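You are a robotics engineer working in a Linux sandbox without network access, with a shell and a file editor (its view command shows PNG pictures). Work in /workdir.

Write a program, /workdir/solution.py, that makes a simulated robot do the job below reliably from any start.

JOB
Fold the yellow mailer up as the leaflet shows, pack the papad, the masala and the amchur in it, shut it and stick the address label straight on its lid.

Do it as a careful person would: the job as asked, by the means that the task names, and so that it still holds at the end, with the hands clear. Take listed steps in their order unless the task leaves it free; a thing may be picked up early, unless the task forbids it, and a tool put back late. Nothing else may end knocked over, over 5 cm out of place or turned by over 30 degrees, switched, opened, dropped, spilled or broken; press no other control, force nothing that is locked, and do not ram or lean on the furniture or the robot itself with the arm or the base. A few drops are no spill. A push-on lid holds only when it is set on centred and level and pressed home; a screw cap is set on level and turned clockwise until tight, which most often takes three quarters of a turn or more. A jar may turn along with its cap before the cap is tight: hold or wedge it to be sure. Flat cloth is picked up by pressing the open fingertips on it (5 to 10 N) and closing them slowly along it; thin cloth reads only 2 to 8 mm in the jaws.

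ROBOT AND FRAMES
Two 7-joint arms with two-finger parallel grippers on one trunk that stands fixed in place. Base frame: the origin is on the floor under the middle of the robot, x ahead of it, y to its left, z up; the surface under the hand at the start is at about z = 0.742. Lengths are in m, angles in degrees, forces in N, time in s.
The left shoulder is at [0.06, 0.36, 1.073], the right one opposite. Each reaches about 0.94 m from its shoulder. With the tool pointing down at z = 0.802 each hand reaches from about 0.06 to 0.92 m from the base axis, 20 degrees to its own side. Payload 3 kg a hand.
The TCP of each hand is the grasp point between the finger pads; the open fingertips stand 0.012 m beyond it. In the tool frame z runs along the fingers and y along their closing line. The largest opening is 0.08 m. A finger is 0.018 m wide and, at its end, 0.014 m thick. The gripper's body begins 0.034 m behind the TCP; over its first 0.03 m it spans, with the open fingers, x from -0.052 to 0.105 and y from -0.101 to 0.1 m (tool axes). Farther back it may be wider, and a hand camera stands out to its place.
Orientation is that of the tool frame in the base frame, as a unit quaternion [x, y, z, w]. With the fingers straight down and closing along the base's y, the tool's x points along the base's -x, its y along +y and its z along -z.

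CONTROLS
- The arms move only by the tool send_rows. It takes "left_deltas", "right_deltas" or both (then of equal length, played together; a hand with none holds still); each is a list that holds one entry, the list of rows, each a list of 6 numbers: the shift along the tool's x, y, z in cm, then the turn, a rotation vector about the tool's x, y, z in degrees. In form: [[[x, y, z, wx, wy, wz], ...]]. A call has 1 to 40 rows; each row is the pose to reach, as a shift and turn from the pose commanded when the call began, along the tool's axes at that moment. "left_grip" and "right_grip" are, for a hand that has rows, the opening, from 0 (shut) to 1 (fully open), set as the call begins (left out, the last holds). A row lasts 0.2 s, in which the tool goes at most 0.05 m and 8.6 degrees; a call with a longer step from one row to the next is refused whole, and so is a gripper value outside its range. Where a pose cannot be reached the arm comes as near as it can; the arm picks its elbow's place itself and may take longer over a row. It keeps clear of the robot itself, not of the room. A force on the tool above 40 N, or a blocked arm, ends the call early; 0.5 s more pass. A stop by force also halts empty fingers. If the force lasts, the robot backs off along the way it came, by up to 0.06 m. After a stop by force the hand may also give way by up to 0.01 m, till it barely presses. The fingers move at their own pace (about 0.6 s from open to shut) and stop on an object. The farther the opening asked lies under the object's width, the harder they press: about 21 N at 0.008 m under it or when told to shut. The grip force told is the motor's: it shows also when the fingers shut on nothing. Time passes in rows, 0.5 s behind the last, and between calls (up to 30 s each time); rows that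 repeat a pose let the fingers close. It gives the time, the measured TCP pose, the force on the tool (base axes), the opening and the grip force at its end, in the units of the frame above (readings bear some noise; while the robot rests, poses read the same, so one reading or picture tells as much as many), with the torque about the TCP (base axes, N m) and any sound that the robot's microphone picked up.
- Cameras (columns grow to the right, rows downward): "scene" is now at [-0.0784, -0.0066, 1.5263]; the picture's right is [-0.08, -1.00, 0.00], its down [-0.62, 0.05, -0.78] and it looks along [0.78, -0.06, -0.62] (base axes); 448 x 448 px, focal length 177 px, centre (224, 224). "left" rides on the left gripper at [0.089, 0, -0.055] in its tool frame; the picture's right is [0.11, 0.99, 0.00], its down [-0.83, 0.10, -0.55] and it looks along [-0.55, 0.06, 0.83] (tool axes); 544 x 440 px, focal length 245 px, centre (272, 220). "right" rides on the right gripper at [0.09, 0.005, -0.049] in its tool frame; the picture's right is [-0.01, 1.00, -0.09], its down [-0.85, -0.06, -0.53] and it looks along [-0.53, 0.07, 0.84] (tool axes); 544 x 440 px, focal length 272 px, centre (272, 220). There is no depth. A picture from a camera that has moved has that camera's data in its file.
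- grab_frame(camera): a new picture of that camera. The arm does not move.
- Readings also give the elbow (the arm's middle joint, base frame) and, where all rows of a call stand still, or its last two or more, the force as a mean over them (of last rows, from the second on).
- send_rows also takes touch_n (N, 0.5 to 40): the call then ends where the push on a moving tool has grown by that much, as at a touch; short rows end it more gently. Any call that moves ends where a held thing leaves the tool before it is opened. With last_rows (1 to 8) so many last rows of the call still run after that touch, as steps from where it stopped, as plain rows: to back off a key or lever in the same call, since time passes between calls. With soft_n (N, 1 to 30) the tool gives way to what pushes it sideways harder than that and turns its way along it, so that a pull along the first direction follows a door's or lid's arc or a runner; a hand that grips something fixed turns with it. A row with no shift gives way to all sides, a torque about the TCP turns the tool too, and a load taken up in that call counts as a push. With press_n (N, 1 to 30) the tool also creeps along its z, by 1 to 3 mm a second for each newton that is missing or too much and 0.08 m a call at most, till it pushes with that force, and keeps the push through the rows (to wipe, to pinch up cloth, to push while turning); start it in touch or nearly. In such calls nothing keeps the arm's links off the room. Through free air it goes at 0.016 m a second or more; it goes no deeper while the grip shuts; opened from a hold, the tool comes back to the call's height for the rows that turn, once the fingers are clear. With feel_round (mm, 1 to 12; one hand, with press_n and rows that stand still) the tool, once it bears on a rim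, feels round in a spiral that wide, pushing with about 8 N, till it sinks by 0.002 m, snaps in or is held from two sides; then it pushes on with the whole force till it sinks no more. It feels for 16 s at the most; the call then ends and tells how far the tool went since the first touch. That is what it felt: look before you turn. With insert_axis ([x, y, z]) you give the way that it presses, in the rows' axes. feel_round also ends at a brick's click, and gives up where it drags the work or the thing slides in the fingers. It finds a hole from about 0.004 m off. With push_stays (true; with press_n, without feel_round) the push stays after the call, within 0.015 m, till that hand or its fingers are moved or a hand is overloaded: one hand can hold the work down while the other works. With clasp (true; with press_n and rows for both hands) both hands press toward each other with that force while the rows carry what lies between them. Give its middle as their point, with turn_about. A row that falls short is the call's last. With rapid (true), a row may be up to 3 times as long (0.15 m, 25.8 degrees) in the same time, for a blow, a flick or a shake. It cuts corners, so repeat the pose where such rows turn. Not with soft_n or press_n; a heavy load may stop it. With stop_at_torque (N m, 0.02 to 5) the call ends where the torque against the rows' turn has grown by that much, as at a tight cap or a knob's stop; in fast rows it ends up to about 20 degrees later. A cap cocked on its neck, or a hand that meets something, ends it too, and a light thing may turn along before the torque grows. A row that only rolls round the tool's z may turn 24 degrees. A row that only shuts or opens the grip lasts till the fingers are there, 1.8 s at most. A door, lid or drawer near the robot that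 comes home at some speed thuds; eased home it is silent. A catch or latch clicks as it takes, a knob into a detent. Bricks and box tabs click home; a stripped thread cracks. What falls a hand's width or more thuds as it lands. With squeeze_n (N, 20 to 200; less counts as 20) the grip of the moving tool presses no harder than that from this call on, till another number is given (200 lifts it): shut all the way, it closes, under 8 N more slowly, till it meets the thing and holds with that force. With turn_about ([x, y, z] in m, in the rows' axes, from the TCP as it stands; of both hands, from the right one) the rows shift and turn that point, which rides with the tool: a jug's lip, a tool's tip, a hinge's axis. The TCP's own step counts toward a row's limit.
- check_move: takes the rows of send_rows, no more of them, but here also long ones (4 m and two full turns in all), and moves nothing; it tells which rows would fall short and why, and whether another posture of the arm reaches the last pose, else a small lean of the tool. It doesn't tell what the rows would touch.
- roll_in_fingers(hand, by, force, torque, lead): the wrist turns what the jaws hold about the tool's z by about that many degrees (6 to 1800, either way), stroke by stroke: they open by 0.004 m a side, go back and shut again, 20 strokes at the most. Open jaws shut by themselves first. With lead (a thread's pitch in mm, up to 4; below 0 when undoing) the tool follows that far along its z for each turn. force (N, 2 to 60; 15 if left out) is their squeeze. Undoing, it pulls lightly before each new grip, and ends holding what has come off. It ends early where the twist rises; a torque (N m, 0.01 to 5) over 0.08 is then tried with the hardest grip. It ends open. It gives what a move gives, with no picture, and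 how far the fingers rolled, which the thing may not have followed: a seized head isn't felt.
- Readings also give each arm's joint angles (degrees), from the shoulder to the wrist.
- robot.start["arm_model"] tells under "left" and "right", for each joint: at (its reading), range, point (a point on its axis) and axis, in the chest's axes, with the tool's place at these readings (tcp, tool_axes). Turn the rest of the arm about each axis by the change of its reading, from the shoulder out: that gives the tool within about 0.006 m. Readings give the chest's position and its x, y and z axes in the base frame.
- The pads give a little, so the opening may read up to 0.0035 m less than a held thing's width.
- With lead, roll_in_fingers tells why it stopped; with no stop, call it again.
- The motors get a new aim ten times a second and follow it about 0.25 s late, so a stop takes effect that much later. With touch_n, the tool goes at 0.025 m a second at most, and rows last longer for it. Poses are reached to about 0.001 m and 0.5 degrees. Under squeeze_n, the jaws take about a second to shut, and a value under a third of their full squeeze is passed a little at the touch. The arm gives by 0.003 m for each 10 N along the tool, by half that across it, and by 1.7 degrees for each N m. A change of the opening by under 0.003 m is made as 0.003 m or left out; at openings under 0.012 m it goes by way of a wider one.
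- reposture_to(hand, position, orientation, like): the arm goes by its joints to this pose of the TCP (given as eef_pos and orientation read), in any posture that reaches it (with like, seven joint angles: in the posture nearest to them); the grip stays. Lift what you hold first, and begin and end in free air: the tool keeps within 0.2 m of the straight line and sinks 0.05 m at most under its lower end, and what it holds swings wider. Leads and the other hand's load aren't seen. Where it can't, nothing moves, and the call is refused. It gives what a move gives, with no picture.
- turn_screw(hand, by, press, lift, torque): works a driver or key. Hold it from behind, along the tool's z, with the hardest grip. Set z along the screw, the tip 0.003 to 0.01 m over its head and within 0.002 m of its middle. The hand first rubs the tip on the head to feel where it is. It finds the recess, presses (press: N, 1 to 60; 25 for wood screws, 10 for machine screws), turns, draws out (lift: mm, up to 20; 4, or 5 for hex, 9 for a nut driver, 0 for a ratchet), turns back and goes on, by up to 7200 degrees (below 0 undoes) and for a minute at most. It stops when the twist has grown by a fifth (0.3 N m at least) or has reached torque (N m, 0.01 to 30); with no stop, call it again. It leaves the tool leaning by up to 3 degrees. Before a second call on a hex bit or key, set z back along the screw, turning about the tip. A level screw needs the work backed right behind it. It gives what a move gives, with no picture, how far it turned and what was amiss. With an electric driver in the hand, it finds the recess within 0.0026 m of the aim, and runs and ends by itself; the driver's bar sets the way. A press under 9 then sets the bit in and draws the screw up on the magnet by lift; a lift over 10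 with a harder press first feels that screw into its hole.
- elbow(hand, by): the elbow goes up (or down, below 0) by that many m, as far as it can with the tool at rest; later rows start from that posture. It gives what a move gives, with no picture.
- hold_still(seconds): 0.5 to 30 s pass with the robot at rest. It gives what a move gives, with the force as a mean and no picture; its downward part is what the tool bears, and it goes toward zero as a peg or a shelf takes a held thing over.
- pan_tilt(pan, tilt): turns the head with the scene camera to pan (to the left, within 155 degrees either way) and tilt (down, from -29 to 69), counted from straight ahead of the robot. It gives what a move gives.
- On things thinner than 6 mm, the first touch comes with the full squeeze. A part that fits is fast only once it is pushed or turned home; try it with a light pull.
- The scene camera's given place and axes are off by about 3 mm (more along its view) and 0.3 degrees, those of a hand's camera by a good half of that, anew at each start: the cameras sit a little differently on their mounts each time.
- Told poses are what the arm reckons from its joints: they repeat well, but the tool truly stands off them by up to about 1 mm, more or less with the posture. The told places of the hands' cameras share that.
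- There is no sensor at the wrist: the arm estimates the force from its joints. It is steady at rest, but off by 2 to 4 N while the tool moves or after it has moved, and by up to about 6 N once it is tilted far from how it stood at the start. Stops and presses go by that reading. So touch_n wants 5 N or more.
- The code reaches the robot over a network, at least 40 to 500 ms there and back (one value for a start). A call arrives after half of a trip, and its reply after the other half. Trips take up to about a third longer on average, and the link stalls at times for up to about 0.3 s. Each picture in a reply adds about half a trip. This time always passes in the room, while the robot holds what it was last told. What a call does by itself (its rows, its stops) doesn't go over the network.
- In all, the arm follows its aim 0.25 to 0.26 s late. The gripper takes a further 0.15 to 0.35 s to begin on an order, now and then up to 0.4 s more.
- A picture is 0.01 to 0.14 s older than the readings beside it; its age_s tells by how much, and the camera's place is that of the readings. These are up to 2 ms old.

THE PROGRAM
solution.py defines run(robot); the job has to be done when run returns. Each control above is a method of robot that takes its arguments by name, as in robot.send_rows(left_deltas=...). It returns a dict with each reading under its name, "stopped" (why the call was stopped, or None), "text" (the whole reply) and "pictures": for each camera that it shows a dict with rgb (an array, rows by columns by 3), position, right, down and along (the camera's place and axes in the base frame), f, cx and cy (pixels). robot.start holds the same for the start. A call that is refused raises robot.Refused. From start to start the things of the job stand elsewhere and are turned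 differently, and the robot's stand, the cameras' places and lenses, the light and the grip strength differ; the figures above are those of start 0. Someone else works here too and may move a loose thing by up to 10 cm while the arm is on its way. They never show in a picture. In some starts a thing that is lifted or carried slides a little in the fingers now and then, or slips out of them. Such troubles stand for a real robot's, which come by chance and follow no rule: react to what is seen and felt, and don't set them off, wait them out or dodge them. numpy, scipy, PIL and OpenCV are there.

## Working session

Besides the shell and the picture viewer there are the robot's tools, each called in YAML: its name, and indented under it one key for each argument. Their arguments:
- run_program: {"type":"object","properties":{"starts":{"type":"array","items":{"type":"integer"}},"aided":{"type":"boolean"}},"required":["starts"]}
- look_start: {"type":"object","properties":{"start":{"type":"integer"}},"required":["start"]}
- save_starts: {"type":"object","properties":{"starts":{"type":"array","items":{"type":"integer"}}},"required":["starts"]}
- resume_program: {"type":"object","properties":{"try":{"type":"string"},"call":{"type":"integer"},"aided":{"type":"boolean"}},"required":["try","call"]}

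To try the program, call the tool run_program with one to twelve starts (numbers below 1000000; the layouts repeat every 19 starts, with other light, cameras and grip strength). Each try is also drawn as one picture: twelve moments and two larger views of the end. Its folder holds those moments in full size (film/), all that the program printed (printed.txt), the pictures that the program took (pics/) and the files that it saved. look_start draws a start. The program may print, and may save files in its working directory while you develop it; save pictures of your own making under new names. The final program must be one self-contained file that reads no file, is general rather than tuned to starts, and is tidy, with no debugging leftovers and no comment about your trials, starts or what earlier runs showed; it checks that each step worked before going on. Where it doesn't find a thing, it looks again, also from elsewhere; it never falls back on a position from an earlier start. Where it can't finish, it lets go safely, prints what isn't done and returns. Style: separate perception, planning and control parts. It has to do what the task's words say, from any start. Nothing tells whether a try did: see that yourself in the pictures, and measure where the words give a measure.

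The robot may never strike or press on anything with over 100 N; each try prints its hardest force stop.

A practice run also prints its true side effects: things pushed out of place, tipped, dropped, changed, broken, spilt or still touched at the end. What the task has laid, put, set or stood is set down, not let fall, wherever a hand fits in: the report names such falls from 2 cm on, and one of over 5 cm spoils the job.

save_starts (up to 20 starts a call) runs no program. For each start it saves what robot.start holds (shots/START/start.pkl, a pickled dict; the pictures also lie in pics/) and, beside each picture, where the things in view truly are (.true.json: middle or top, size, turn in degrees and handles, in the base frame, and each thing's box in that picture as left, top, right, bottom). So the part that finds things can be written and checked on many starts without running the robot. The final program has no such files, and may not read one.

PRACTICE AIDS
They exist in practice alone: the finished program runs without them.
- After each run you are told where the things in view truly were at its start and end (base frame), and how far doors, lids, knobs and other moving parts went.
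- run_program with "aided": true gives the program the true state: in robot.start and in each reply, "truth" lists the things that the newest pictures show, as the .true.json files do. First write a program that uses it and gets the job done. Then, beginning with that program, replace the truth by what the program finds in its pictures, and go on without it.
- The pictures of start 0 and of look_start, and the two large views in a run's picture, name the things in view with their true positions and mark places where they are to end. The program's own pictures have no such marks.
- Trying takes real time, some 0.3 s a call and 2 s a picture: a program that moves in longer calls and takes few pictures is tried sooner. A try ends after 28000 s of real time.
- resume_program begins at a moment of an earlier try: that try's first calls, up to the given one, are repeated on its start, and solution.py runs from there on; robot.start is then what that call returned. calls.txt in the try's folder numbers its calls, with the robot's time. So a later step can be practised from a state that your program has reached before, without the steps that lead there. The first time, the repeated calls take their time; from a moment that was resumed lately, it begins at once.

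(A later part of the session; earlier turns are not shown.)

```bash
cd /workdir && ls && ls src dev && wc -l src/*.py && ls -d */ && ls tries 2>/dev/null | tail -15
```

```text
__pycache__
dev
pics
runs
shots
solution.py
src
src_bak_072
start0
tmp
dev:
base.py
calls.py
clear.py
data.py
dry.py
dry2.py
dry_stubs.py
e1.py
e2.py
e3.py
ed.py
fitc.py
fitc2.py
inhand.py
kin.py
last.sh
lg.sh
lib.py
mk.sh
model.py
mont.py
moves.py
opt_ear.py
opt_ear2.py
raw.py
scan.py
seq.py
seq1.py
seq2.py
spy.py
surv.py
trk.py
trkeval.py
x.py
x_job.py
x_label.py

src:
a_geometry.py
b_fit.py
c_room.py
d_1folds.py
d_2layout.py
d_3pack.py
e_arms.py
f_job.py
g_run.py
   265 src/a_geometry.py
   273 src/b_fit.py
   190 src/c_room.py
   231 src/d_1folds.py
   253 src/d_2layout.py
   163 src/d_3pack.py
   157 src/e_arms.py
   648 src/f_job.py
    15 src/g_run.py
  2195 total
__pycache__/
dev/
pics/
runs/
shots/
src/
src_bak_072/
start0/
tmp/
```

```bash
cd /workdir && cat src/f_job.py
```

```text
TRIES = 3
STIFFNESS = 3000                        # of an arm along its tool, N/m
ELBOW_OUT = 0.14                        # an elbow that stands outward keeps the wrist off the other arm
USUAL_BLANK = Mailer(0, 0, 0.742, 0, 0.178, 0.107, 0.058)
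BLANK_SPREADS = dict(x=0.03, y=0.03, yaw=8, length=0.015, width=0.006, height=0.005)


class Job:
    """The steps of the job. Each begins by looking where things are, and ends by checking what it did."""

    def __init__(self, robot):
        self.robot, self.arms = robot, Arms(robot)
        self.go = self.arms.go
        self.box = self.room = self.label = None
        self.stations = None        # where the mailer is in the two stages of the work: x, y, yaw
        self.carried = None         # the carton that was last taken and not let go
        self.roll = None            # which way round the hand holds the label
        self.troubled = False       # whether something went wrong in the last step
        self.cartons, self.views, self.surveys = {}, [], itertools.count()

    @property
    def station(self):
        return self.stations[int(stands(self.box))]

    @property
    def tall(self):
        """The parts of the mailer that a hand near the table has to keep clear of."""
        return [self.box, standing_lid(self.box)] if stands(self.box) else []

    # ---- Small moves

    def nudge(self, hand, u=0., v=0., z=0., **options):
        self.go(hand, nudged(self.box, self.arms.aim[hand], u, v, z), **options)

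    def jaws(self, hand, opening, **options):
        self.go(hand, self.arms.aim[hand], opening, hold=1, **options)

    def press(self, hand, pose, opening=JAWS, force=18, over=0.08):
        self.go(hand, [raised(pose, over), raised(pose, 0.004)], opening)
        self.go(hand, raised(pose, -force / STIFFNESS), step=0.0015)

    def bear(self, hand, force, play=0.004):
        """Goes down till the hand presses with about this force, but not if it sinks by more than `play`."""
        lowest = self.arms.pose(hand)[2] - play
        for _ in range(7):
            missing = force - self.arms.force(hand)[2]
            if missing < 0.2 * force:
                return
            if self.arms.pose(hand)[2] < lowest:
                break
            self.nudge(hand, z=-max(0.0025, missing / STIFFNESS), step=0.002)
        raise Failed('found nothing to hold down')

    def hold_floor(self, u, over=0.08):
        self.press('left', floor_hold(self.box, 'left', u), force=20, over=over)
        self.nudge('left', v=-0.003)
        self.bear('left', 26)

    def hold_wall(self, hand, u, back=10):
        pose = wall_hold(self.box, hand, u, back)
        self.go(hand, [raised(pose, 0.03), raised(pose, 0.005)], JAWS)
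        self.bear(hand, 6, 0.01)
        self.nudge(hand, v=0.0025, step=0.002)
        self.bear(hand, 20)

    def leave_wall(self, hand):
        self.go(hand, [raised(self.arms.aim[hand], 0.03), standby_pose(self.box, hand)])

    def feel_edge(self, hand, pose_at):
        """Moves a finger along pose_at(distance) till a panel's edge holds it back. Returns that distance."""
        way, done = unit(pose_at(0.01)[:3] - pose_at(0)[:3]), -0.007
        for distance in (0.0025, 0.005, 0.0075):
            self.go(hand, [pose_at(part) for part in np.arange(distance, done + 1e-4, -0.0025)[::-1]])
            done, reached = distance, (self.arms.pose(hand) - pose_at(0))[:3] @ way
            if distance - reached > 0.0015:
                return reached - 0.0003
        raise Failed('felt no edge')

    def feel_table(self, hand, pose, opening=None):
        """Sets the fingertips on the table. Returns how much higher than reckoned it is; beyond its edge, hardly any."""
        self.go(hand, [raised(pose, z) for z in (0.04, 0.004, 0.001, -0.0015, -0.0038)], opening)
        z = self.arms.pose(hand)[2] - pose[2] + 0.0002
        if z < -0.0029:
            z = 0
            self.go(hand, raised(pose, z))
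        return z

    # ---- Looking

    def survey(self):
        """Finds and measures the blank, corrects the cameras by it, and finds everything else on the table."""
        arms, aside = self.arms, 0.04 * next(self.surveys)
        box, fit = find_blank(arms.look('scene'), USUAL_BLANK, BLANK_SPREADS)
        middle = box.to_base((0, 0.05, 0)) if fit > 0.5 else np.array([0.6, 0, box.z])
        above = {hand: np.array([min(middle[0] - 0.03, 0.6) - aside, middle[1] - s * (0.25 + aside), box.z + 0.36, 0, 15, 0])
                 for hand, s in SIGN.items()}
        arms.move(above, JAWS)
        self.robot.pan_tilt(pan=math.degrees(math.atan2(middle[1], middle[0])), tilt=50)
        wide = [arms.look(camera) for camera in CAMERAS]
        box, fit = max((find_blank(view, USUAL_BLANK, BLANK_SPREADS) for view in wide), key=lambda found: found[1])
        if fit < 0.6:
            raise Failed('the flat mailer is not to be seen')
        box, _ = fit_edges(box, dict(BLANK_SPREADS, z=0.01), wide[:2], blank_edge)
        views, feeler = list(wide), min(HANDS, key=lambda hand: abs(np.linalg.norm(box.origin[:2] - shoulder(hand)) - 0.55))
        self.go('right', shifted(above['right'], (0, -0.1, 0)))
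        for hand, s in SIGN.items():
            for pose in measuring_poses(box, hand):
                self.go(hand, pose)
                views.append(arms.look(hand))
            if hand == feeler:
                touch = tip_pose(box.origin + CARD * UP, bearing(hand, box.origin))
                self.go(hand, [raised(touch, 0.04), raised(touch, 0.012)], 0)
                if not self.go(hand, raised(touch, -0.015), step=0.0012, touch_n=7):
                    raise Failed('felt no table')
                box = box.but(z=tip_of(arms.pose(hand))[2] - CARD + 0.0003)
                self.go(hand, raised(touch, 0.2))
            self.go(hand, shifted(above[hand], (0, -0.1 * s, -0.1)), JAWS)
        self.box, found = fit_edges(box, BLANK_SPREADS, views, blank_edge, mounts=CAMERAS)
        if quality(found) < 0.7:
            for mount in arms.mounts.values():
                mount[:] = 0
            raise Failed('the pictures of the mailer do not agree')
        table = find_table(wide[:2], self.box)
        self.label, fit = find_label(wide[:2], table)
        self.room = Room(table, find_leaflet(wide, table), feeder_under(self.label))
        self.cartons = find_cartons(wide[:2], table, (self.room.leaflet, self.room.feeder))
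        if fit < 0.5 or len(self.cartons) < len(CARTONS):
            raise Failed('the label or a carton is not to be seen')

    def track(self, **expected):
        """Looks where the mailer is now; `expected` are hinge angles that should have changed."""
        self.views = [self.arms.look(camera) for camera in CAMERAS]
        box, fit = follow_mailer(self.box.but(**expected), self.views, expected)
        if fit < 0.42:
            raise Failed('the mailer is not where it was')
        self.box = box
        return box

    def watch(self, ahead=0., **expected):
        """Takes both hands high above the mailer's sides, and looks at it from there, or else from higher up.

        Unless they go `ahead`, their cameras see the standing front wall edge-on.
        """
        poses = {hand: nudged(self.box, self.watch_pose(hand), v=ahead) for hand in HANDS}
        self.arms.move(poses, JAWS)
        with contextlib.suppress(Failed):
            return self.track(**expected)
        self.arms.move({hand: raised(pose, 0.1) for hand, pose in poses.items()})
        self.box = search_place(self.box.but(**expected), [self.arms.look(hand) for hand in HANDS], 0.28, 60)
        return self.track(**expected)

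    def watch_pose(self, hand):
        return watch_pose(self.box.but(yaw=self.station[2]), hand)

    def unwind(self, hand):
        """Takes an arm, by its joints, from any posture in free air to where it watches."""
        self.arms.reposture(hand, self.watch_pose(hand), self.arms.usual_joints(hand, self.watch_pose(hand), 0))

    def ready(self, left=ELBOW_OUT, right=ELBOW_OUT):
        """Sets the elbows, and brings both hands down from where they watch."""
        poses = {hand: standby_pose(self.box, hand) for hand in HANDS}
        for hand, out in zip(HANDS, (left, right)):
            self.arms.settle(hand, poses[hand], out)
        self.arms.move(poses, JAWS)
        return self.track()

    def folded(self, slack=10, **hinges):
        """Whether hinges are seen to rest near these angles. After trouble, they have to be seen clearly."""
        box = self.watch(0.06 * ('front' in hinges), **hinges)
        return all(box.get(name) > angle - slack and panel_quality(box, self.views, name) > 0.6 * self.troubled
                   for name, angle in hinges.items())

    def rolled(self, hand):
        """Whether a side wall is seen to stay up."""
        before = self.box
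        self.box = before.but(front=89, back=88, **{f'{hand}_{part}': 90 for part in ('rim', 'inner', 'front_ear', 'back_ear')})
        if self.folded(**{hand + '_outer': 90}):
            return True
        self.box = replace(self.box, angles=before.angles)
        self.track(**{f'{hand}_{part}': 0 for part in ('outer', 'rim', 'inner')})
        return False

    def packed(self, name):
        """Whether a carton is seen in the box, or else was let go in it and is not seen beside it."""
        box = self.watch()
        finds = [find_cartons([view], self.room.table, (), box.origin, 0.12, CARD) for view in self.views[:2]]
        seen = [found[name] for found in finds if name in found] or [self.cartons[name]]
        return any(box.gap(carton.origin) < -0.02 for carton in seen)

    def shut(self):
        """Whether the lid is seen to stay down."""
        box = self.watch(lid=90)
        down = lid_is_shut(box, self.views)
        self.box = box.but(lid=90, flap=90) if down else find_open_lid(box.but(flap=76), self.views)
        return down

    def labelled(self):
        """Whether the label is seen straight on the lid."""
        box = self.watch()
        label, fit = fit_label(self.views[:2], label_place(box))
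        return fit > 0.4 and abs(wrap(label.yaw - box.yaw)) < 6

    def find_carton(self, name, hand):
        """Looks for a carton from above where it last was, then from higher up and all over the table."""
        last, room = self.cartons[name].origin, self.room
        spots = [room.table.to_base((SIGN[hand] * 0.3, v, 0)) for v in (0.1, -0.15)]
        for point, twist, height in [(last, 0, 0.14), (last, -30, 0.25)] + [(spot, 0, 0.36) for spot in [last] + spots]:
            self.go(hand, raised_clear(carton_watch_pose(point, hand, twist, height), room, self.tall), JAWS)
            found = find_cartons([self.arms.look(hand)], room.table, (room.leaflet, room.feeder), point, 1.15 * height)
            if name in found:
                self.cartons.update(found)
                return found[name]
        raise Failed(f'the {name} is not to be seen')

    # ---- Making room

    def others(self, name):
        return [carton for key, carton in self.cartons.items() if key != name]

    def free_carton(self, name, hand):
        """Finds a carton, and slides it away from whatever leaves no room to grip it."""
        carton = self.find_carton(name, hand)
        plan = plan_clearing(carton, hand, self.room, self.others(name), self.tall)
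        if plan is None:
            return carton
        pose, shift = plan
        self.go(hand, [raised(pose, 0.1), raised(pose, 0.004)], 0.008)
        self.bear(hand, 10, 0.01)
        self.go(hand, shifted(self.arms.aim[hand], shift), step=0.01)
        self.nudge(hand, z=0.06)
        self.cartons[name] = carton.but(x=carton.x + shift[0], y=carton.y + shift[1])
        return self.find_carton(name, hand)

    def take(self, name, hand):
        """Grips a carton across its width, and returns the hand's pose."""
        self.put_back()
        carton, views = self.free_carton(name, hand), []
        for height in (0.09, 0.03):
            self.go(hand, raised(grip_pose(carton, hand), height))
            views.append(self.arms.look(hand))
        carton, fit = fit_carton(views, carton)
        if fit < 0.5 or fit_carton(views[-1:], carton)[1] < 0.35:
            raise Failed(f'the {name} is no longer there')
        pose = grip_pose(carton, hand)
        self.go(hand, raised(pose, 0.018), grip_opening(carton, self.others(name)), hold=1)
        if self.go(hand, pose, touch_n=12):
            raise Failed(f'met something beside the {name}')
        self.jaws(hand, 0, squeeze_n=20)
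        if abs(self.arms.opening(hand) - carton.width) > 0.007:
            raise Failed(f'missed the {name}')
        self.arms.carrier, self.carried = hand, name
        self.cartons[name] = carton.but(width=self.arms.opening(hand) + 0.001)
        return pose

    def let_go(self, hand, opening):
        self.arms.carrier = self.carried = None
        self.jaws(hand, opening, squeeze_n=200)

    def set_down(self, place):
        hand, name = self.arms.carrier, self.carried
        self.go(hand, [raised(grip_pose(place, hand), z) for z in (0.035, 0.008, 0.001)])
        self.let_go(hand, place.width + 0.02)
        self.cartons[name] = self.cartons[name].but(x=place.x, y=place.y, yaw=place.yaw)
        self.nudge(hand, z=0.13)

    def put_back(self):
        """If a carton is still in the hand after a failure, sets it down where it was taken."""
        if self.arms.carrier and self.carried:
            self.set_down(self.cartons[self.carried])

    def note_slip(self):
        """A carton that has slipped out of the fingers is to be looked for under them."""
        if self.carried and not self.arms.carrier:
            self.cartons[self.carried] = placed(self.cartons[self.carried], self.arms.pose(self.arms.moved[0])[[0, 1, 3]])
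            self.carried = None

    def park(self, name, hand, place):
        self.go(OTHER[hand], aside_pose(self.box, OTHER[hand]))
        self.go(hand, raised(self.take(name, hand), 0.035))
        self.set_down(place)

    def make_room(self):
        """Chooses where the mailer is to be folded, and puts aside the cartons that lie in the way."""
        _, self.stations, moves = plan_layout(self.box, self.room, self.cartons)
        for move in moves:
            self.attempt(f'put the {move[0]} aside', partial(self.park, *move))

    def slide(self, ways_at):
        """Presses on the mailer with both hands and takes it along their ways, which ways_at(height) gives.

        Returns the index of the poses that they reached.
        """
        for hand, way in ways_at(0.13).items():
            self.arms.settle(hand, way[0], ELBOW_OUT)
        for height, step in ((0.13, 0.04), (0.008, 0.04), (0.0015, 0.0015)):
            self.arms.move({hand: way[0] for hand, way in ways_at(height).items()}, 0.008, step)
        ways = ways_at(0.0015)
        with contextlib.suppress(Failed):
            self.arms.move({hand: way[1:] for hand, way in ways.items()}, step=0.02, swing=6, eased=False)
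        reached = sum(np.linalg.norm((way - self.arms.aim[hand])[:, :2], axis=1) for hand, way in ways.items()).argmin()
< truncated lines 303-370 >
... 16)
        self.go('left', [back_pose(box, angle) for angle in range(30, 151, 4)])
        self.arms.wait(11)
        self.go('left', [back_pose(box, angle) for angle in range(146, 57, -8)])
        self.nudge('left', -0.1, 0.01)
        self.nudge('right', z=0.09)
        self.go('left', raised(standby_pose(box, 'left'), 0.04))

    def swing_ear(self, hand, wall):
        box, s = self.box, SIGN[hand]
        first = ear_pose(box, hand, wall, -12)
        beside = nudged(box, first, u=s * 0.045, z=0.025)
        self.go(hand, [beside, first], JAWS)
        self.go(hand, [ear_pose(box, hand, wall, angle) for angle in (*np.linspace(-5, 61, 10), *range(70, 141, 10))])
        self.arms.wait(8)
        self.go(hand, [ear_pose(box, hand, wall, angle) for angle in range(126, 65, -12)])
        self.go(hand, [nudged(box, self.arms.aim[hand], u=s * 0.07, z=0.01), beside])

    def fold_ear(self, hand, wall):
        box = self.ready(left=0. if hand == 'left' else ELBOW_OUT)
        if hand == 'left':
            self.press('right', panel_hold(box, 'right'), 0.064, 25, 0.07)
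            self.swing_ear(hand, wall)
            self.nudge('right', z=0.1)
        elif wall == 'back':
            pose = crease_hold(box, 'left')
            way = [nudged(box, pose, v=-0.012, z=0.085), nudged(box, pose, v=-0.008, z=0.012)]
            self.go('left', way)
            self.press('left', pose, force=25, over=0.004)
            self.swing_ear(hand, wall)
            self.go('left', way[::-1] + [standby_pose(box, 'left')])
        else:
            self.hold_wall('left', 0.03)
            self.swing_ear(hand, wall)
            self.leave_wall('left')
        self.go(hand, standby_pose(box, hand))

    def roll_side(self, hand):
        """Raises a side wall and rolls it over the ears, till its tabs click into the floor."""
        s, holder = SIGN[hand], OTHER[hand]
        self.hold_wall(holder, self.ready(left=0. if hand == 'left' else ELBOW_OUT).length / 2 - 0.028)
        box = self.track()
        hinge = box.length / 2
        z = self.feel_table(hand, side_pose(box, hand, hinge, bite=-0.007), side_opening(box))
        with contextlib.suppress(Failed):       # after a first try, the edge stands off the table
            hinge -= self.feel_edge(hand, lambda bite: raised(side_pose(box, hand, hinge, bite=bite), z))
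        first, *strokes = side_strokes(box, hand, hinge)
        for stroke in [[raised(pose, z) for pose in first]] + strokes:
            self.go(hand, stroke)
        self.go(hand, at(box, (s * (hinge - 0.0115), SIDE_V, box.height - 0.032)), 0.028, step=0.002, hold=2)
        clicked = self.arms.heard
        if box.get(holder + '_outer') < 45:
            self.nudge(holder, v=0.005, step=0.002)
        else:
            self.leave_wall(holder)
        if not (clicked or self.lock(hand, s * (hinge - RIM / 2))):
            self.go(hand, sum(strokes[1:], [])[::-1], side_opening(box))
            raise Failed(f'the {hand} wall does not click home')
        u = box.to_local(self.arms.pose(hand)[:3])[0] - s * 0.005
        self.go(hand, lock_pose(box, hand, u, 0.006), 0.036)
        self.go(hand, lock_pose(box, hand, u, 0.075))
        self.leave_wall(holder)
        self.go(hand, standby_pose(box, hand), JAWS)

    def clicks(self, hand, pose, **options):
        """Presses toward a pose, as far as the force limit allows, and listens."""
        with contextlib.suppress(Failed):
            self.go(hand, pose, **options)
        return self.arms.heard

    def lock(self, hand, u):
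        """Pinches the double wall, then presses its rim down with the palm while the fingers loosely guide it.

        Friction lets the tabs go only a little way each time, so both are repeated. Returns whether they clicked.
        """
        box, arms = self.box, self.arms
        for opening in (0.0132, 0.0136, 0.013, 0.014, 0.0132, 0.0146, 0.0128, 0.0138, 0.0134, 0.015):
            if self.clicks(hand, lock_pose(box, hand, u, 0.013), opening=0, step=0.002, hold=6):
                return True
            u, pinched = box.to_local(arms.pose(hand)[:3])[0], arms.opening(hand)
            if pinched < 0.0055:
                break
            self.go(hand, lock_pose(box, hand, u, 0.013), max(opening, pinched + 0.0035), hold=4)
            for lean in (10, 12, 10, 12, 13, 14):
                if (self.clicks(hand, lock_pose(box, hand, u, 0.005, lean), step=0.003, swing=2)
                        or pinched < 0.0115 and self.clicks(hand, lock_pose(box, hand, u, -0.0065, lean), step=0.0015, hold=3)):
                    return True
                if pinched >= 0.0115 or arms.squeeze(hand) > 12:
                    break
            self.jaws(hand, arms.opening(hand) + 0.005)
            self.go(hand, lock_pose(box, hand, u, 0.013), step=0.004, swing=3)
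        return False

    # ---- Packing and shutting

    def pack(self, name):
        hand, index = packing_hand(self.box, self.cartons[name]), list(CARTONS).index(name)
        s, box = SIGN[hand], self.ready()
        self.go(OTHER[hand], nudged(box, standby_pose(box, OTHER[hand]), u=-s * 0.06))
        self.go(hand, [raised(pose, 0.08) for pose in way_round(box, self.room, hand, grip_pose(self.cartons[name], hand))[:0:-1]])
        way = way_round(box, self.room, hand, self.take(name, hand))
        self.go(hand, way + [packing_pose(box, GRIP_BACK, s * 0.18, box.height + 0.035, -0.05)])
        box = self.track()
        places = plan_packing(box, [self.cartons[key].width for key in CARTONS], index)
        u = places[0][0]
        self.go(hand, [packing_pose(box, GRIP_BACK, *place)
                       for place in ((u, box.height + 0.035, -0.02), (u, box.height + 0.012), places[0])])
        if places[1:]:
            self.go(hand, [packing_pose(box, GRIP_BACK, *place) for place in places[1:]], step=0.008)
        self.let_go(hand, self.cartons[name].width + 0.005)
        u = places[-1][0]
        self.cartons[name] = self.cartons[name].but(**dict(zip('xy', box.to_base((u, 0, 0)))))
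        self.go(hand, [packing_pose(box, GRIP_BACK, *place) for place in ((u, box.height + 0.02), (u, box.height + 0.05, -0.02))])
        self.go(hand, standby_pose(box, hand), JAWS)

    def fold_wing(self, hand):
        s, holder = SIGN[hand], OTHER[hand]
        self.ready(*((0., 0.) if hand == 'left' else (0.2, ELBOW_OUT)))
        self.hold_wall(holder, 0.035, 18)
        box = self.track()
        first = wing_pose(box, hand, 0, 0.012)
        self.go(hand, [nudged(box, first, u=s * 0.035), first], JAWS)
        self.go(hand, [wing_pose(box, hand, angle) for angle in (*range(0, 40, 8), *range(40, 131, 10), 138, 143, 147, 151, 155)])
        self.arms.wait(9)
        self.go(hand, [wing_pose(box, hand, angle) for angle in range(126, 65, -12)])
        self.nudge(hand, u=s * 0.05)
        self.leave_wall(holder)
        self.go(hand, standby_pose(box, hand))

    def fold_flap(self):
        self.hold_wall('left', self.ready(left=0.2).length / 2 - 0.022, 14)
        box = self.track()
        first = flap_pose(box, 2, 0, 0.03)
        self.go('right', [nudged(box, first, u=0.14), first, flap_pose(box, 2, 0, 0.005)], 0)
        self.go('right', flap_pose(box, 2, 0, -0.003), step=0.002)
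        self.go('right', flap_way(box, (2, 0, -0.003), (15, 4, -0.004), (12, 25, -0.004), (5, 50, -0.004),
                                  (12, 78, -0.002), (28, 133, 0)))
        self.arms.wait(9)
        self.go('right', flap_way(box, (28, 133, 0), (20, 80, 0), (18, 60, 0.015)))
        self.nudge('right', z=0.03)
        self.leave_wall('left')

    def tuck(self):
        box = self.ready()
        (first, *bending), (pinch, *lowering) = knee_ways(box, 0.056, 0.04)
        self.go('right', [nudged(box, first, u=u, z=z) for u, z in ((0.2, 0.03), (0, 0.03), (0, 0.003))], 0.056)
        self.go('right', bending)
        self.go('right', pinch, 0.04, step=0.002, hold=2)
        self.go('right', lowering)
        self.go('right', tuck_way(box, 0.04), step=0.003, swing=3)
        self.nudge('right', v=-0.002, z=0.06)
        self.jaws('right', 0)
        shut = at(box, (0, 0.02 - box.width / 2, box.height + 0.002), 90)
        self.go('right', [raised(shut, 0.006), shut], step=0.004)
        self.arms.wait(4)
        self.nudge('right', z=0.08)

    # ---- Labelling

    def turn_box(self):
        change = plan_turning(self.arms.models['right'], self.box, self.room)
        if change:
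            self.slide(partial(turning_poses, self.box, change))
            self.box = self.box.but(yaw=self.box.yaw + 0.8 * change)
            self.watch()

    def take_label(self):
        """Peels the label off its feeder by the end that stands out."""
        box, arms, views = self.ready(), self.arms, []
        for twist in (-35, 35):
            self.go('right', carton_watch_pose(self.label.origin, 'right', twist, 0.12))
            views.append(arms.look('right'))
        label, fit = fit_label(views, self.label, (8, 5, 3, 2, 1.3, 1))
        if fit < 0.6:
            self.label = max(find_label(views, self.room.table), (self.label, 0.6), key=lambda found: found[1])[0]
            raise Failed('the label is not where it was')
        cost, self.roll, (high, before, grip, lifted), taking = plan_label(arms.models['right'], label, box, self.room)
        if math.isinf(cost):
            raise Failed('the label is out of reach')
        self.nudge('right', z=0.06)
        upright = arms.aim['right'], arms.joints('right')
        arms.reposture('right', high, taking)
        self.go('right', [before, grip], 0.028)
        with contextlib.suppress(Failed):       # the jolt as the label comes away may count as an overload
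            self.go('right', [raised(grip, z) for z in (0, 0.002, 0.006)], 0, hold=2)
        self.go('right', lifted, 0, step=0.015)
        arms.carrier = 'right'
        arms.reposture('right', *upright)
        if fit_label([arms.look('right')], label)[1] > 0.7:
            arms.carrier = None
            raise Failed('the label stayed on its feeder')
        self.go('right', self.watch_pose('right'))

    def lay_label(self):
        """Lays the label's far end on the lid, and holds it there with the left hand while the right lets go."""
        box, arms = self.box, self.arms
        high, low, *way = label_lay_way(box, self.roll)
        arms.reposture('right', high, plan_laying(arms.models['right'], box, self.room, self.roll)[1])
        self.go('left', [at(box, (-0.2, 0, 0.14), -110), nudged(box, dab_pose(box, 0.05, 0.05, 18), u=-0.1)], 0)
        self.go('right', low)
        if np.linalg.norm(self.track().origin - box.origin) > 0.006:
            raise Failed('the mailer has moved')
        held, fit = find_held_label(self.views[0].within(*label_frame(box, low)), LABEL_GRIP)
        correction = label_correction(box, low, held) * (fit > 0.6 and abs(held.yaw) > 4)
        self.go('right', way + correction)
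        self.go('left', [dab_pose(box, 0.03, 0.03, 20), dab_pose(box, 0.022, 0.008, 20)])
        self.go('left', dab_pose(box, 0.022, 0, 20), step=0.002)
        arms.carrier = None
        for pose, step, hold in zip(label_leave_way(box, self.roll), (0.003, 0.0015, 0.003, 0.03), (3, 0, 0, 0)):
            with contextlib.suppress(Failed):
                self.go('right', pose + correction, 0.006, step=step, hold=hold)

    def press_label(self):
        box = self.box
        self.unwind('right')
        for v in np.linspace(0.028, -0.028, 5):
            self.go('left', [raised(self.arms.aim['left'], 0.012), dab_pose(box, v, 0.012), dab_pose(box, v, 0.003)], 0.012)
            self.go('left', dab_pose(box, v, -0.003), step=0.002)
        self.go('left', [dab_pose(box, 0, 0.05), at(box, (-0.2, 0, 0.14), -140)])

    # ---- The whole job

    def withdraw(self):
        """Lifts the hands off the work, first the one that moved last while the other still holds it down."""
        level = (self.box or USUAL_BLANK).z + 0.27
        for hands, most in ((self.arms.moved, 0.07), (HANDS, 0.12)):
            poses = {hand: self.arms.aim[hand] for hand in hands}
            with contextlib.suppress(Failed):
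                self.arms.move({hand: raised(pose, np.clip(level - pose[2], 0, most)) for hand, pose in poses.items()}, step=0.015)
        if self.stations is None:
            return
        for hand in sorted(HANDS, key=lambda hand: SIGN[hand] * (self.watch_pose(hand) - self.arms.aim[hand])[1]):
            try:
                self.go(hand, self.watch_pose(hand), JAWS)
            except Failed:
                with contextlib.suppress(Failed):
                    self.unwind(hand)

    def attempt(self, title, step, worked=None):
        """Does a step till `worked` says that it has. Steps without such a check fail by themselves."""
        for _ in range(TRIES):
            try:
                self.troubled = False
                step()
                if worked is None:
                    return
            except Failed as error:
                self.troubled = True
                print(f'While trying to {title}: {error}')
                self.note_slip()
                self.withdraw()
            with contextlib.suppress(Failed):
                if worked is not None and worked():
                    return
        raise GaveUp(title)

    def steps(self):
        """The steps in the leaflet's order: what each does, the action, and its check."""
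        yield 'find the things', self.survey
        yield 'make room', self.make_room
        yield 'slide the mailer into reach', self.drag
        yield 'fold up the front wall', self.fold_front, partial(self.folded, front=82)
        yield 'fold up the back wall', self.fold_back, partial(self.folded, back=82, lid=4)
        yield 'slide the mailer to where its sides are free', self.drag
        for hand, wall in itertools.product(HANDS[::-1], ('back', 'front')):
            yield (f'fold in the {hand} {wall} ear', partial(self.fold_ear, hand, wall),
                   partial(self.folded, 14, **{f'{hand}_{wall}_ear': 81}))
        for hand in HANDS:
            yield f'roll the {hand} wall over', partial(self.roll_side, hand), partial(self.rolled, hand)
        for name in CARTONS:
            yield f'pack the {name}', partial(self.pack, name), partial(self.packed, name)
        for hand in HANDS[::-1]:
            yield f'fold in the {hand} wing', partial(self.fold_wing, hand), partial(self.folded, **{hand + '_wing': 91})
        yield 'fold the flap', self.fold_flap, partial(self.folded, 16, flap=76, lid=9)
        yield 'shut the lid', self.tuck, self.shut
        yield 'turn the box for labelling', self.turn_box
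        yield 'take the label', self.take_label, lambda: self.arms.carrier
        yield 'lay the label on the lid', self.lay_label
        yield 'press the label on straight', self.press_label, self.labelled
```

```bash
cd /workdir && sed -n 300,373p src/f_job.py; cat src/e_arms.py src/g_run.py
```

```text
        with contextlib.suppress(Failed):
            self.arms.move({hand: way[1:] for hand, way in ways.items()}, step=0.02, swing=6, eased=False)
        reached = sum(np.linalg.norm((way - self.arms.aim[hand])[:, :2], axis=1) for hand, way in ways.items()).argmin()
        self.arms.move({hand: raised(self.arms.aim[hand], 0.09) for hand in HANDS})
        return reached

    def drag(self):
        """Slides the mailer to its station with both hands."""
        for _ in range(7):
            box, station = self.watch(), self.station
            slack = 1.5 if stands(box) else 1
            if np.linalg.norm(box.origin[:2] - station[:2]) < 0.01 * slack and abs(wrap(box.yaw - station[2])) < 3.5 * slack:
                return
            way = np.vstack([(box.x, box.y, box.yaw), plan_drag(box, station, self.room, self.cartons)])
            way = way[np.abs(way[:, 2] - box.yaw) < 70][:41]
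            x, y, yaw = way[self.slide(partial(drag_poses, box, way))]
            self.box = box.but(x=x, y=y, yaw=wrap(box.yaw + 0.85 * (yaw - box.yaw)))
            self.robot.pan_tilt(pan=math.degrees(math.atan2(y, x)), tilt=50)
        raise Failed('the mailer does not slide into place')

    # ---- Folding

    def pry(self, hand, pose_at, radius, bite, top):
        """Lifts a flat panel by friction on its edge, so far that it stays a little off the table."""
        z = self.feel_table(hand, pose_at(0, radius + 0.007))
        radius -= self.feel_edge(hand, lambda distance: pose_at(0, radius - distance, z))
        scale = 0.055 / radius
        self.go(hand, [pose_at(angle, radius - bite, z)
                       for angle in (2 * scale, 6 * scale, *np.arange(12 * scale, top, 7 * scale), top)])
        self.go(hand, [pose_at(angle, radius - bite * angle / top, z) for angle in (top - 8, top - 16, top - 24)]
                + [pose_at(top - 24, radius + 0.02, z)])

    def fold_front(self):
        box = self.ready(right=0.2)
        self.go('right', at(box, (0.1, -0.2, 0.1), 90), JAWS)
        if box.get('front') < 6:
            self.hold_floor(-0.035)
            self.pry('right', *front_pry(box), bite=0.0038, top=35)
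            self.nudge('left', z=0.018)
            box = self.track(front=12)
            if box.get('front') < 3:
                raise Failed('the front wall did not lift')
        self.hold_floor(0.012 - box.length / 2, 0.01 if box.get('front') < 20 else 0.08)
        self.go('right', nudged(box, front_pose(box, 5), v=-0.008), step=0.01)
        self.go('right', [front_pose(box, angle) for angle in range(5, 91, 5)])
        self.box = box.but(front=86)
        box = self.track()
        self.go('right', [front_pose(box, angle) for angle in range(95, 146, 5)])
        self.arms.wait(11)
        self.go('right', [front_pose(box, angle) for angle in range(140, 49, -10)])
        self.nudge('right', 0.06, 0, 0.09)
        self.nudge('left', v=0.01, z=0.085)

    def fold_back(self):
        """First so far that the lid's weight cannot tip the mailer; then, held from the side, all the way."""
        box = self.ready()
        self.go('left', at(box, (-0.2, 0.15, 0.1), -71), 0)
        if box.get('back') < 36:
            self.press('right', floor_hold(box, 'right', box.length / 2 - 0.035))
            box = self.track(back=4)        # unless it is held down, a half creased blank rocks onto its lid
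            if box.get('back') < 4:
                self.pry('left', *back_pry(box), bite=0.003, top=38)
            way = [back_pose(box, angle) for angle in range(2, 87, 4) if angle > box.get('back') - 8]
            self.go('left', [nudged(box, way[0], v=0.02, z=0.035), nudged(box, way[0], v=0.008)] + way)
            self.arms.wait(9)
            self.go('left', [back_pose(box, angle) for angle in range(80, 31, -8)])
            self.go('right', [raised(self.arms.aim['right'], 0.02), at(box, (0.19, -0.005, 0.03)), at(box, (0.19, 0, 0.08), 90)])
            box = self.track(back=42)
            if box.get('back') < 22:
                raise Failed('the back wall did not rise')
        self.press('right', panel_hold(box, 'right', 90, 10), 0.068, 16)
        self.go('left', [back_pose(box, angle) for angle in range(30, 151, 4)])
        self.arms.wait(11)
        self.go('left', [back_pose(box, angle) for angle in range(146, 57, -8)])


# ======================================================================================
# Control
# ======================================================================================

class Failed(Exception):
    """A step did not work."""


class GaveUp(Exception):
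    """A step did not work however often it was tried."""


def gentle_shares(distance, angle, step, swing):
    """Shares of a straight move, one for each row, that start and end gently."""
    distance = max(distance, 1e-6)
    longest = min(step, swing * distance / max(angle, 1e-6))
    if distance <= min(0.012, longest) * (1 + 1e-6):
        return [1.]
    for count in range(2, 9999):
        row = np.arange(count)
        sizes = np.minimum(0.006 + 0.011 * np.minimum(row + 0.6, count - 1 - row), longest)
        if sizes.sum() >= distance * (1 - 1e-6):
            break
    return np.cumsum(sizes) / sizes.sum()


class Arms:
    """Moves the hands through poses of the base frame, and reads the robot's senses."""

    def __init__(self, robot):
        self.robot = robot
        self.reply = robot.hold_still(seconds=0.5)
        self.aim = {hand: self.pose(hand) for hand in HANDS}
        self.mounts = {camera: np.zeros(6) for camera in CAMERAS}
        self.models = {hand: ArmModel(robot.start['arm_model'][hand], self.reply['chest position']) for hand in HANDS}
        self.carrier = None         # the hand that carries something
        self.heard = False          # whether the last move made a sound
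        self.moved = HANDS          # the hands that moved last

    def pose(self, hand):
        position = np.array(self.reply[hand + '_eef_pos'])
        axes = Rotation.from_quat(self.reply[hand + '_orientation']).as_matrix()
        return pose_of(position, axes, bearing(hand, position) - SIGN[hand] * self.joints(hand)[6])

    def joints(self, hand):
        return np.array(self.reply[hand + '_joint angles'])

    def force(self, hand):
        return np.array(self.reply[hand + '_force'])

    def opening(self, hand):
        return self.reply[hand + '_gripper_width']

    def squeeze(self, hand):
        return self.reply[hand + '_finger_force']

    def look(self, camera):
        picture = self.robot.grab_frame(camera=camera)['pictures'][camera]
        balls = [hand_balls(self.pose(hand), self.opening(hand)) for hand in HANDS]
        balls += [self.models[hand].balls(self.joints(hand)) for hand in HANDS]
        return View(camera, picture, self.mounts[camera], np.vstack(balls))

    def wait(self, seconds):
        self.reply = self.robot.hold_still(seconds=seconds)

    def rows(self, hand, poses):
        start, axes = self.aim[hand][:3], tool_axes(self.aim[hand])
        return [np.r_[(pose[:3] - start) @ axes * 100,
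                      Rotation.from_matrix(axes.T @ tool_axes(pose)).as_rotvec(degrees=True)].tolist() for pose in poses]

    def path(self, ways, step, swing, eased=True):
        """The poses of the hands in `ways`, row by row."""
        path = [np.array([self.aim[hand] for hand in ways])]
        ways = [[within_reach(hand, pose) for pose in np.atleast_2d(way)] for hand, way in ways.items()]
        for index in range(max(map(len, ways))):
            start = path[-1]
            change = np.array([way[min(index, len(way) - 1)] for way in ways]) - start
            angle = (np.abs(change[:, 3]) + np.linalg.norm(change[:, 4:], axis=1)).max()
            shares = gentle_shares(np.linalg.norm(change[:, :3], axis=1).max(), angle, step, swing) if eased else [1.]
            path += [start + share * change for share in shares]
        return path[1:]

    def move(self, ways, opening=None, step=0.04, swing=8., hold=0, eased=True, **options):
        """Takes each hand in `ways` through its poses. Returns whether a touch that was asked for ended the move."""
        path = self.path(ways, step, swing, eased)
        path, restarts, self.heard, self.moved = np.array(path + path[-1:] * hold), 0, False, list(ways)
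        while len(path):
            turned = np.abs(path[:40] - [self.aim[hand] for hand in ways])[..., 3:].sum(-1).max(-1)
            count = np.cumprod(turned < 150).sum()
            order = dict(options)
            for index, hand in enumerate(ways):
                order[hand + '_deltas'] = [self.rows(hand, path[:count, index])]
                if opening is not None and hand != self.carrier:
                    order[hand + '_grip'] = float(np.clip(opening / JAWS, 0, 1))
            try:
                self.reply = self.robot.send_rows(**order)
            except self.robot.Refused as refusal:
                raise Failed(refusal) from None
            self.aim.update(zip(ways, path[count - 1]))
            stopped, self.heard = self.reply['stopped'], self.heard or 'heard' in self.reply
            short = [int(re.search(r'\d+', text).group()) for key, text in self.reply.items() if 'out of reach' in key]
            if not (stopped or short):
                path = path[count:]
                continue
            self.aim.update({hand: self.pose(hand) for hand in (HANDS if stopped else ways)})
            restarts += 1
            if not stopped:
                done = min(short) + restarts // 2
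            elif 'held thing' in stopped and self.carrier:
                self.carrier = None
                raise Failed(stopped)
            elif 'held thing' in stopped:       # a panel has slid out from between the pads
                apart = np.abs(path[:count] - [self.aim[hand] for hand in ways]) @ np.repeat((1, 0.001), 3)
                done = apart.sum(1).argmin()
            elif 'touch_n' in options:
                return True
            else:
                raise Failed(stopped)
            if restarts > 8:
                raise Failed(stopped or 'an arm does not reach')
            path = np.array(self.path(dict(zip(ways, path[done:].swapaxes(0, 1))), step, swing))
        return False

    def go(self, hand, way, opening=None, **options):
        return self.move({hand: way}, opening, **options)

    def reposture(self, hand, pose, joints, splits=2):
        """Takes an arm by its joints to a pose and posture; where the robot finds no way, in several parts."""
        if joints is None:
            raise Failed('an arm does not reach')
        try:
            self.reply = self.robot.reposture_to(hand=hand, position=pose[:3].tolist(), like=joints.tolist(),
                                                 orientation=Rotation.from_matrix(tool_axes(pose)).as_quat().tolist())
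            self.aim[hand] = pose.copy()
        except self.robot.Refused as refusal:
            if not splits:
                raise Failed(refusal) from None
            model, mean = self.models[hand], (self.joints(hand) + joints) / 2
            half = pose_of(raised((self.aim[hand] + pose) / 2, 0.04)[:3], model.place(mean)[2], pose[3])
            self.reposture(hand, half, model.reach(half, mean), splits - 1)
            self.reposture(hand, pose, joints, splits - 1)

    def usual_joints(self, hand, pose, out):
        """The joint angles for a pose with the wrist unwound and the elbow so far outward, or None."""
        near = np.array([20 - 400 * out, 25, 400 * out, 125, 0, 50, SIGN[hand] * (bearing(hand, pose) - pose[3])])
        return self.models[hand].reach(pose, near, -SIGN[hand] * out)

    def settle(self, hand, goal, out):
        """Takes, in free air, the posture from which the arm arrives at a pose with its elbow so far outward."""
        wanted = self.usual_joints(hand, goal, out)
        for pose in np.linspace(goal, self.aim[hand], 10):
            wanted = None if wanted is None else self.models[hand].reach(pose, wanted)
        if wanted is not None and np.abs(wanted - self.joints(hand)).max() > 6:
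            with contextlib.suppress(Failed):
                self.reposture(hand, self.aim[hand], wanted, 0)


def run(robot):
    job = Job(robot)
    steps = list(job.steps())
    try:
        while steps:
            job.attempt(*steps[0])
            del steps[0]
        print('The mailer is folded, packed, shut and labelled.')
    except GaveUp:
        with contextlib.suppress(Failed):
            job.put_back()
        job.withdraw()
        print('Not done:', '; '.join(title for title, *_ in steps))
```

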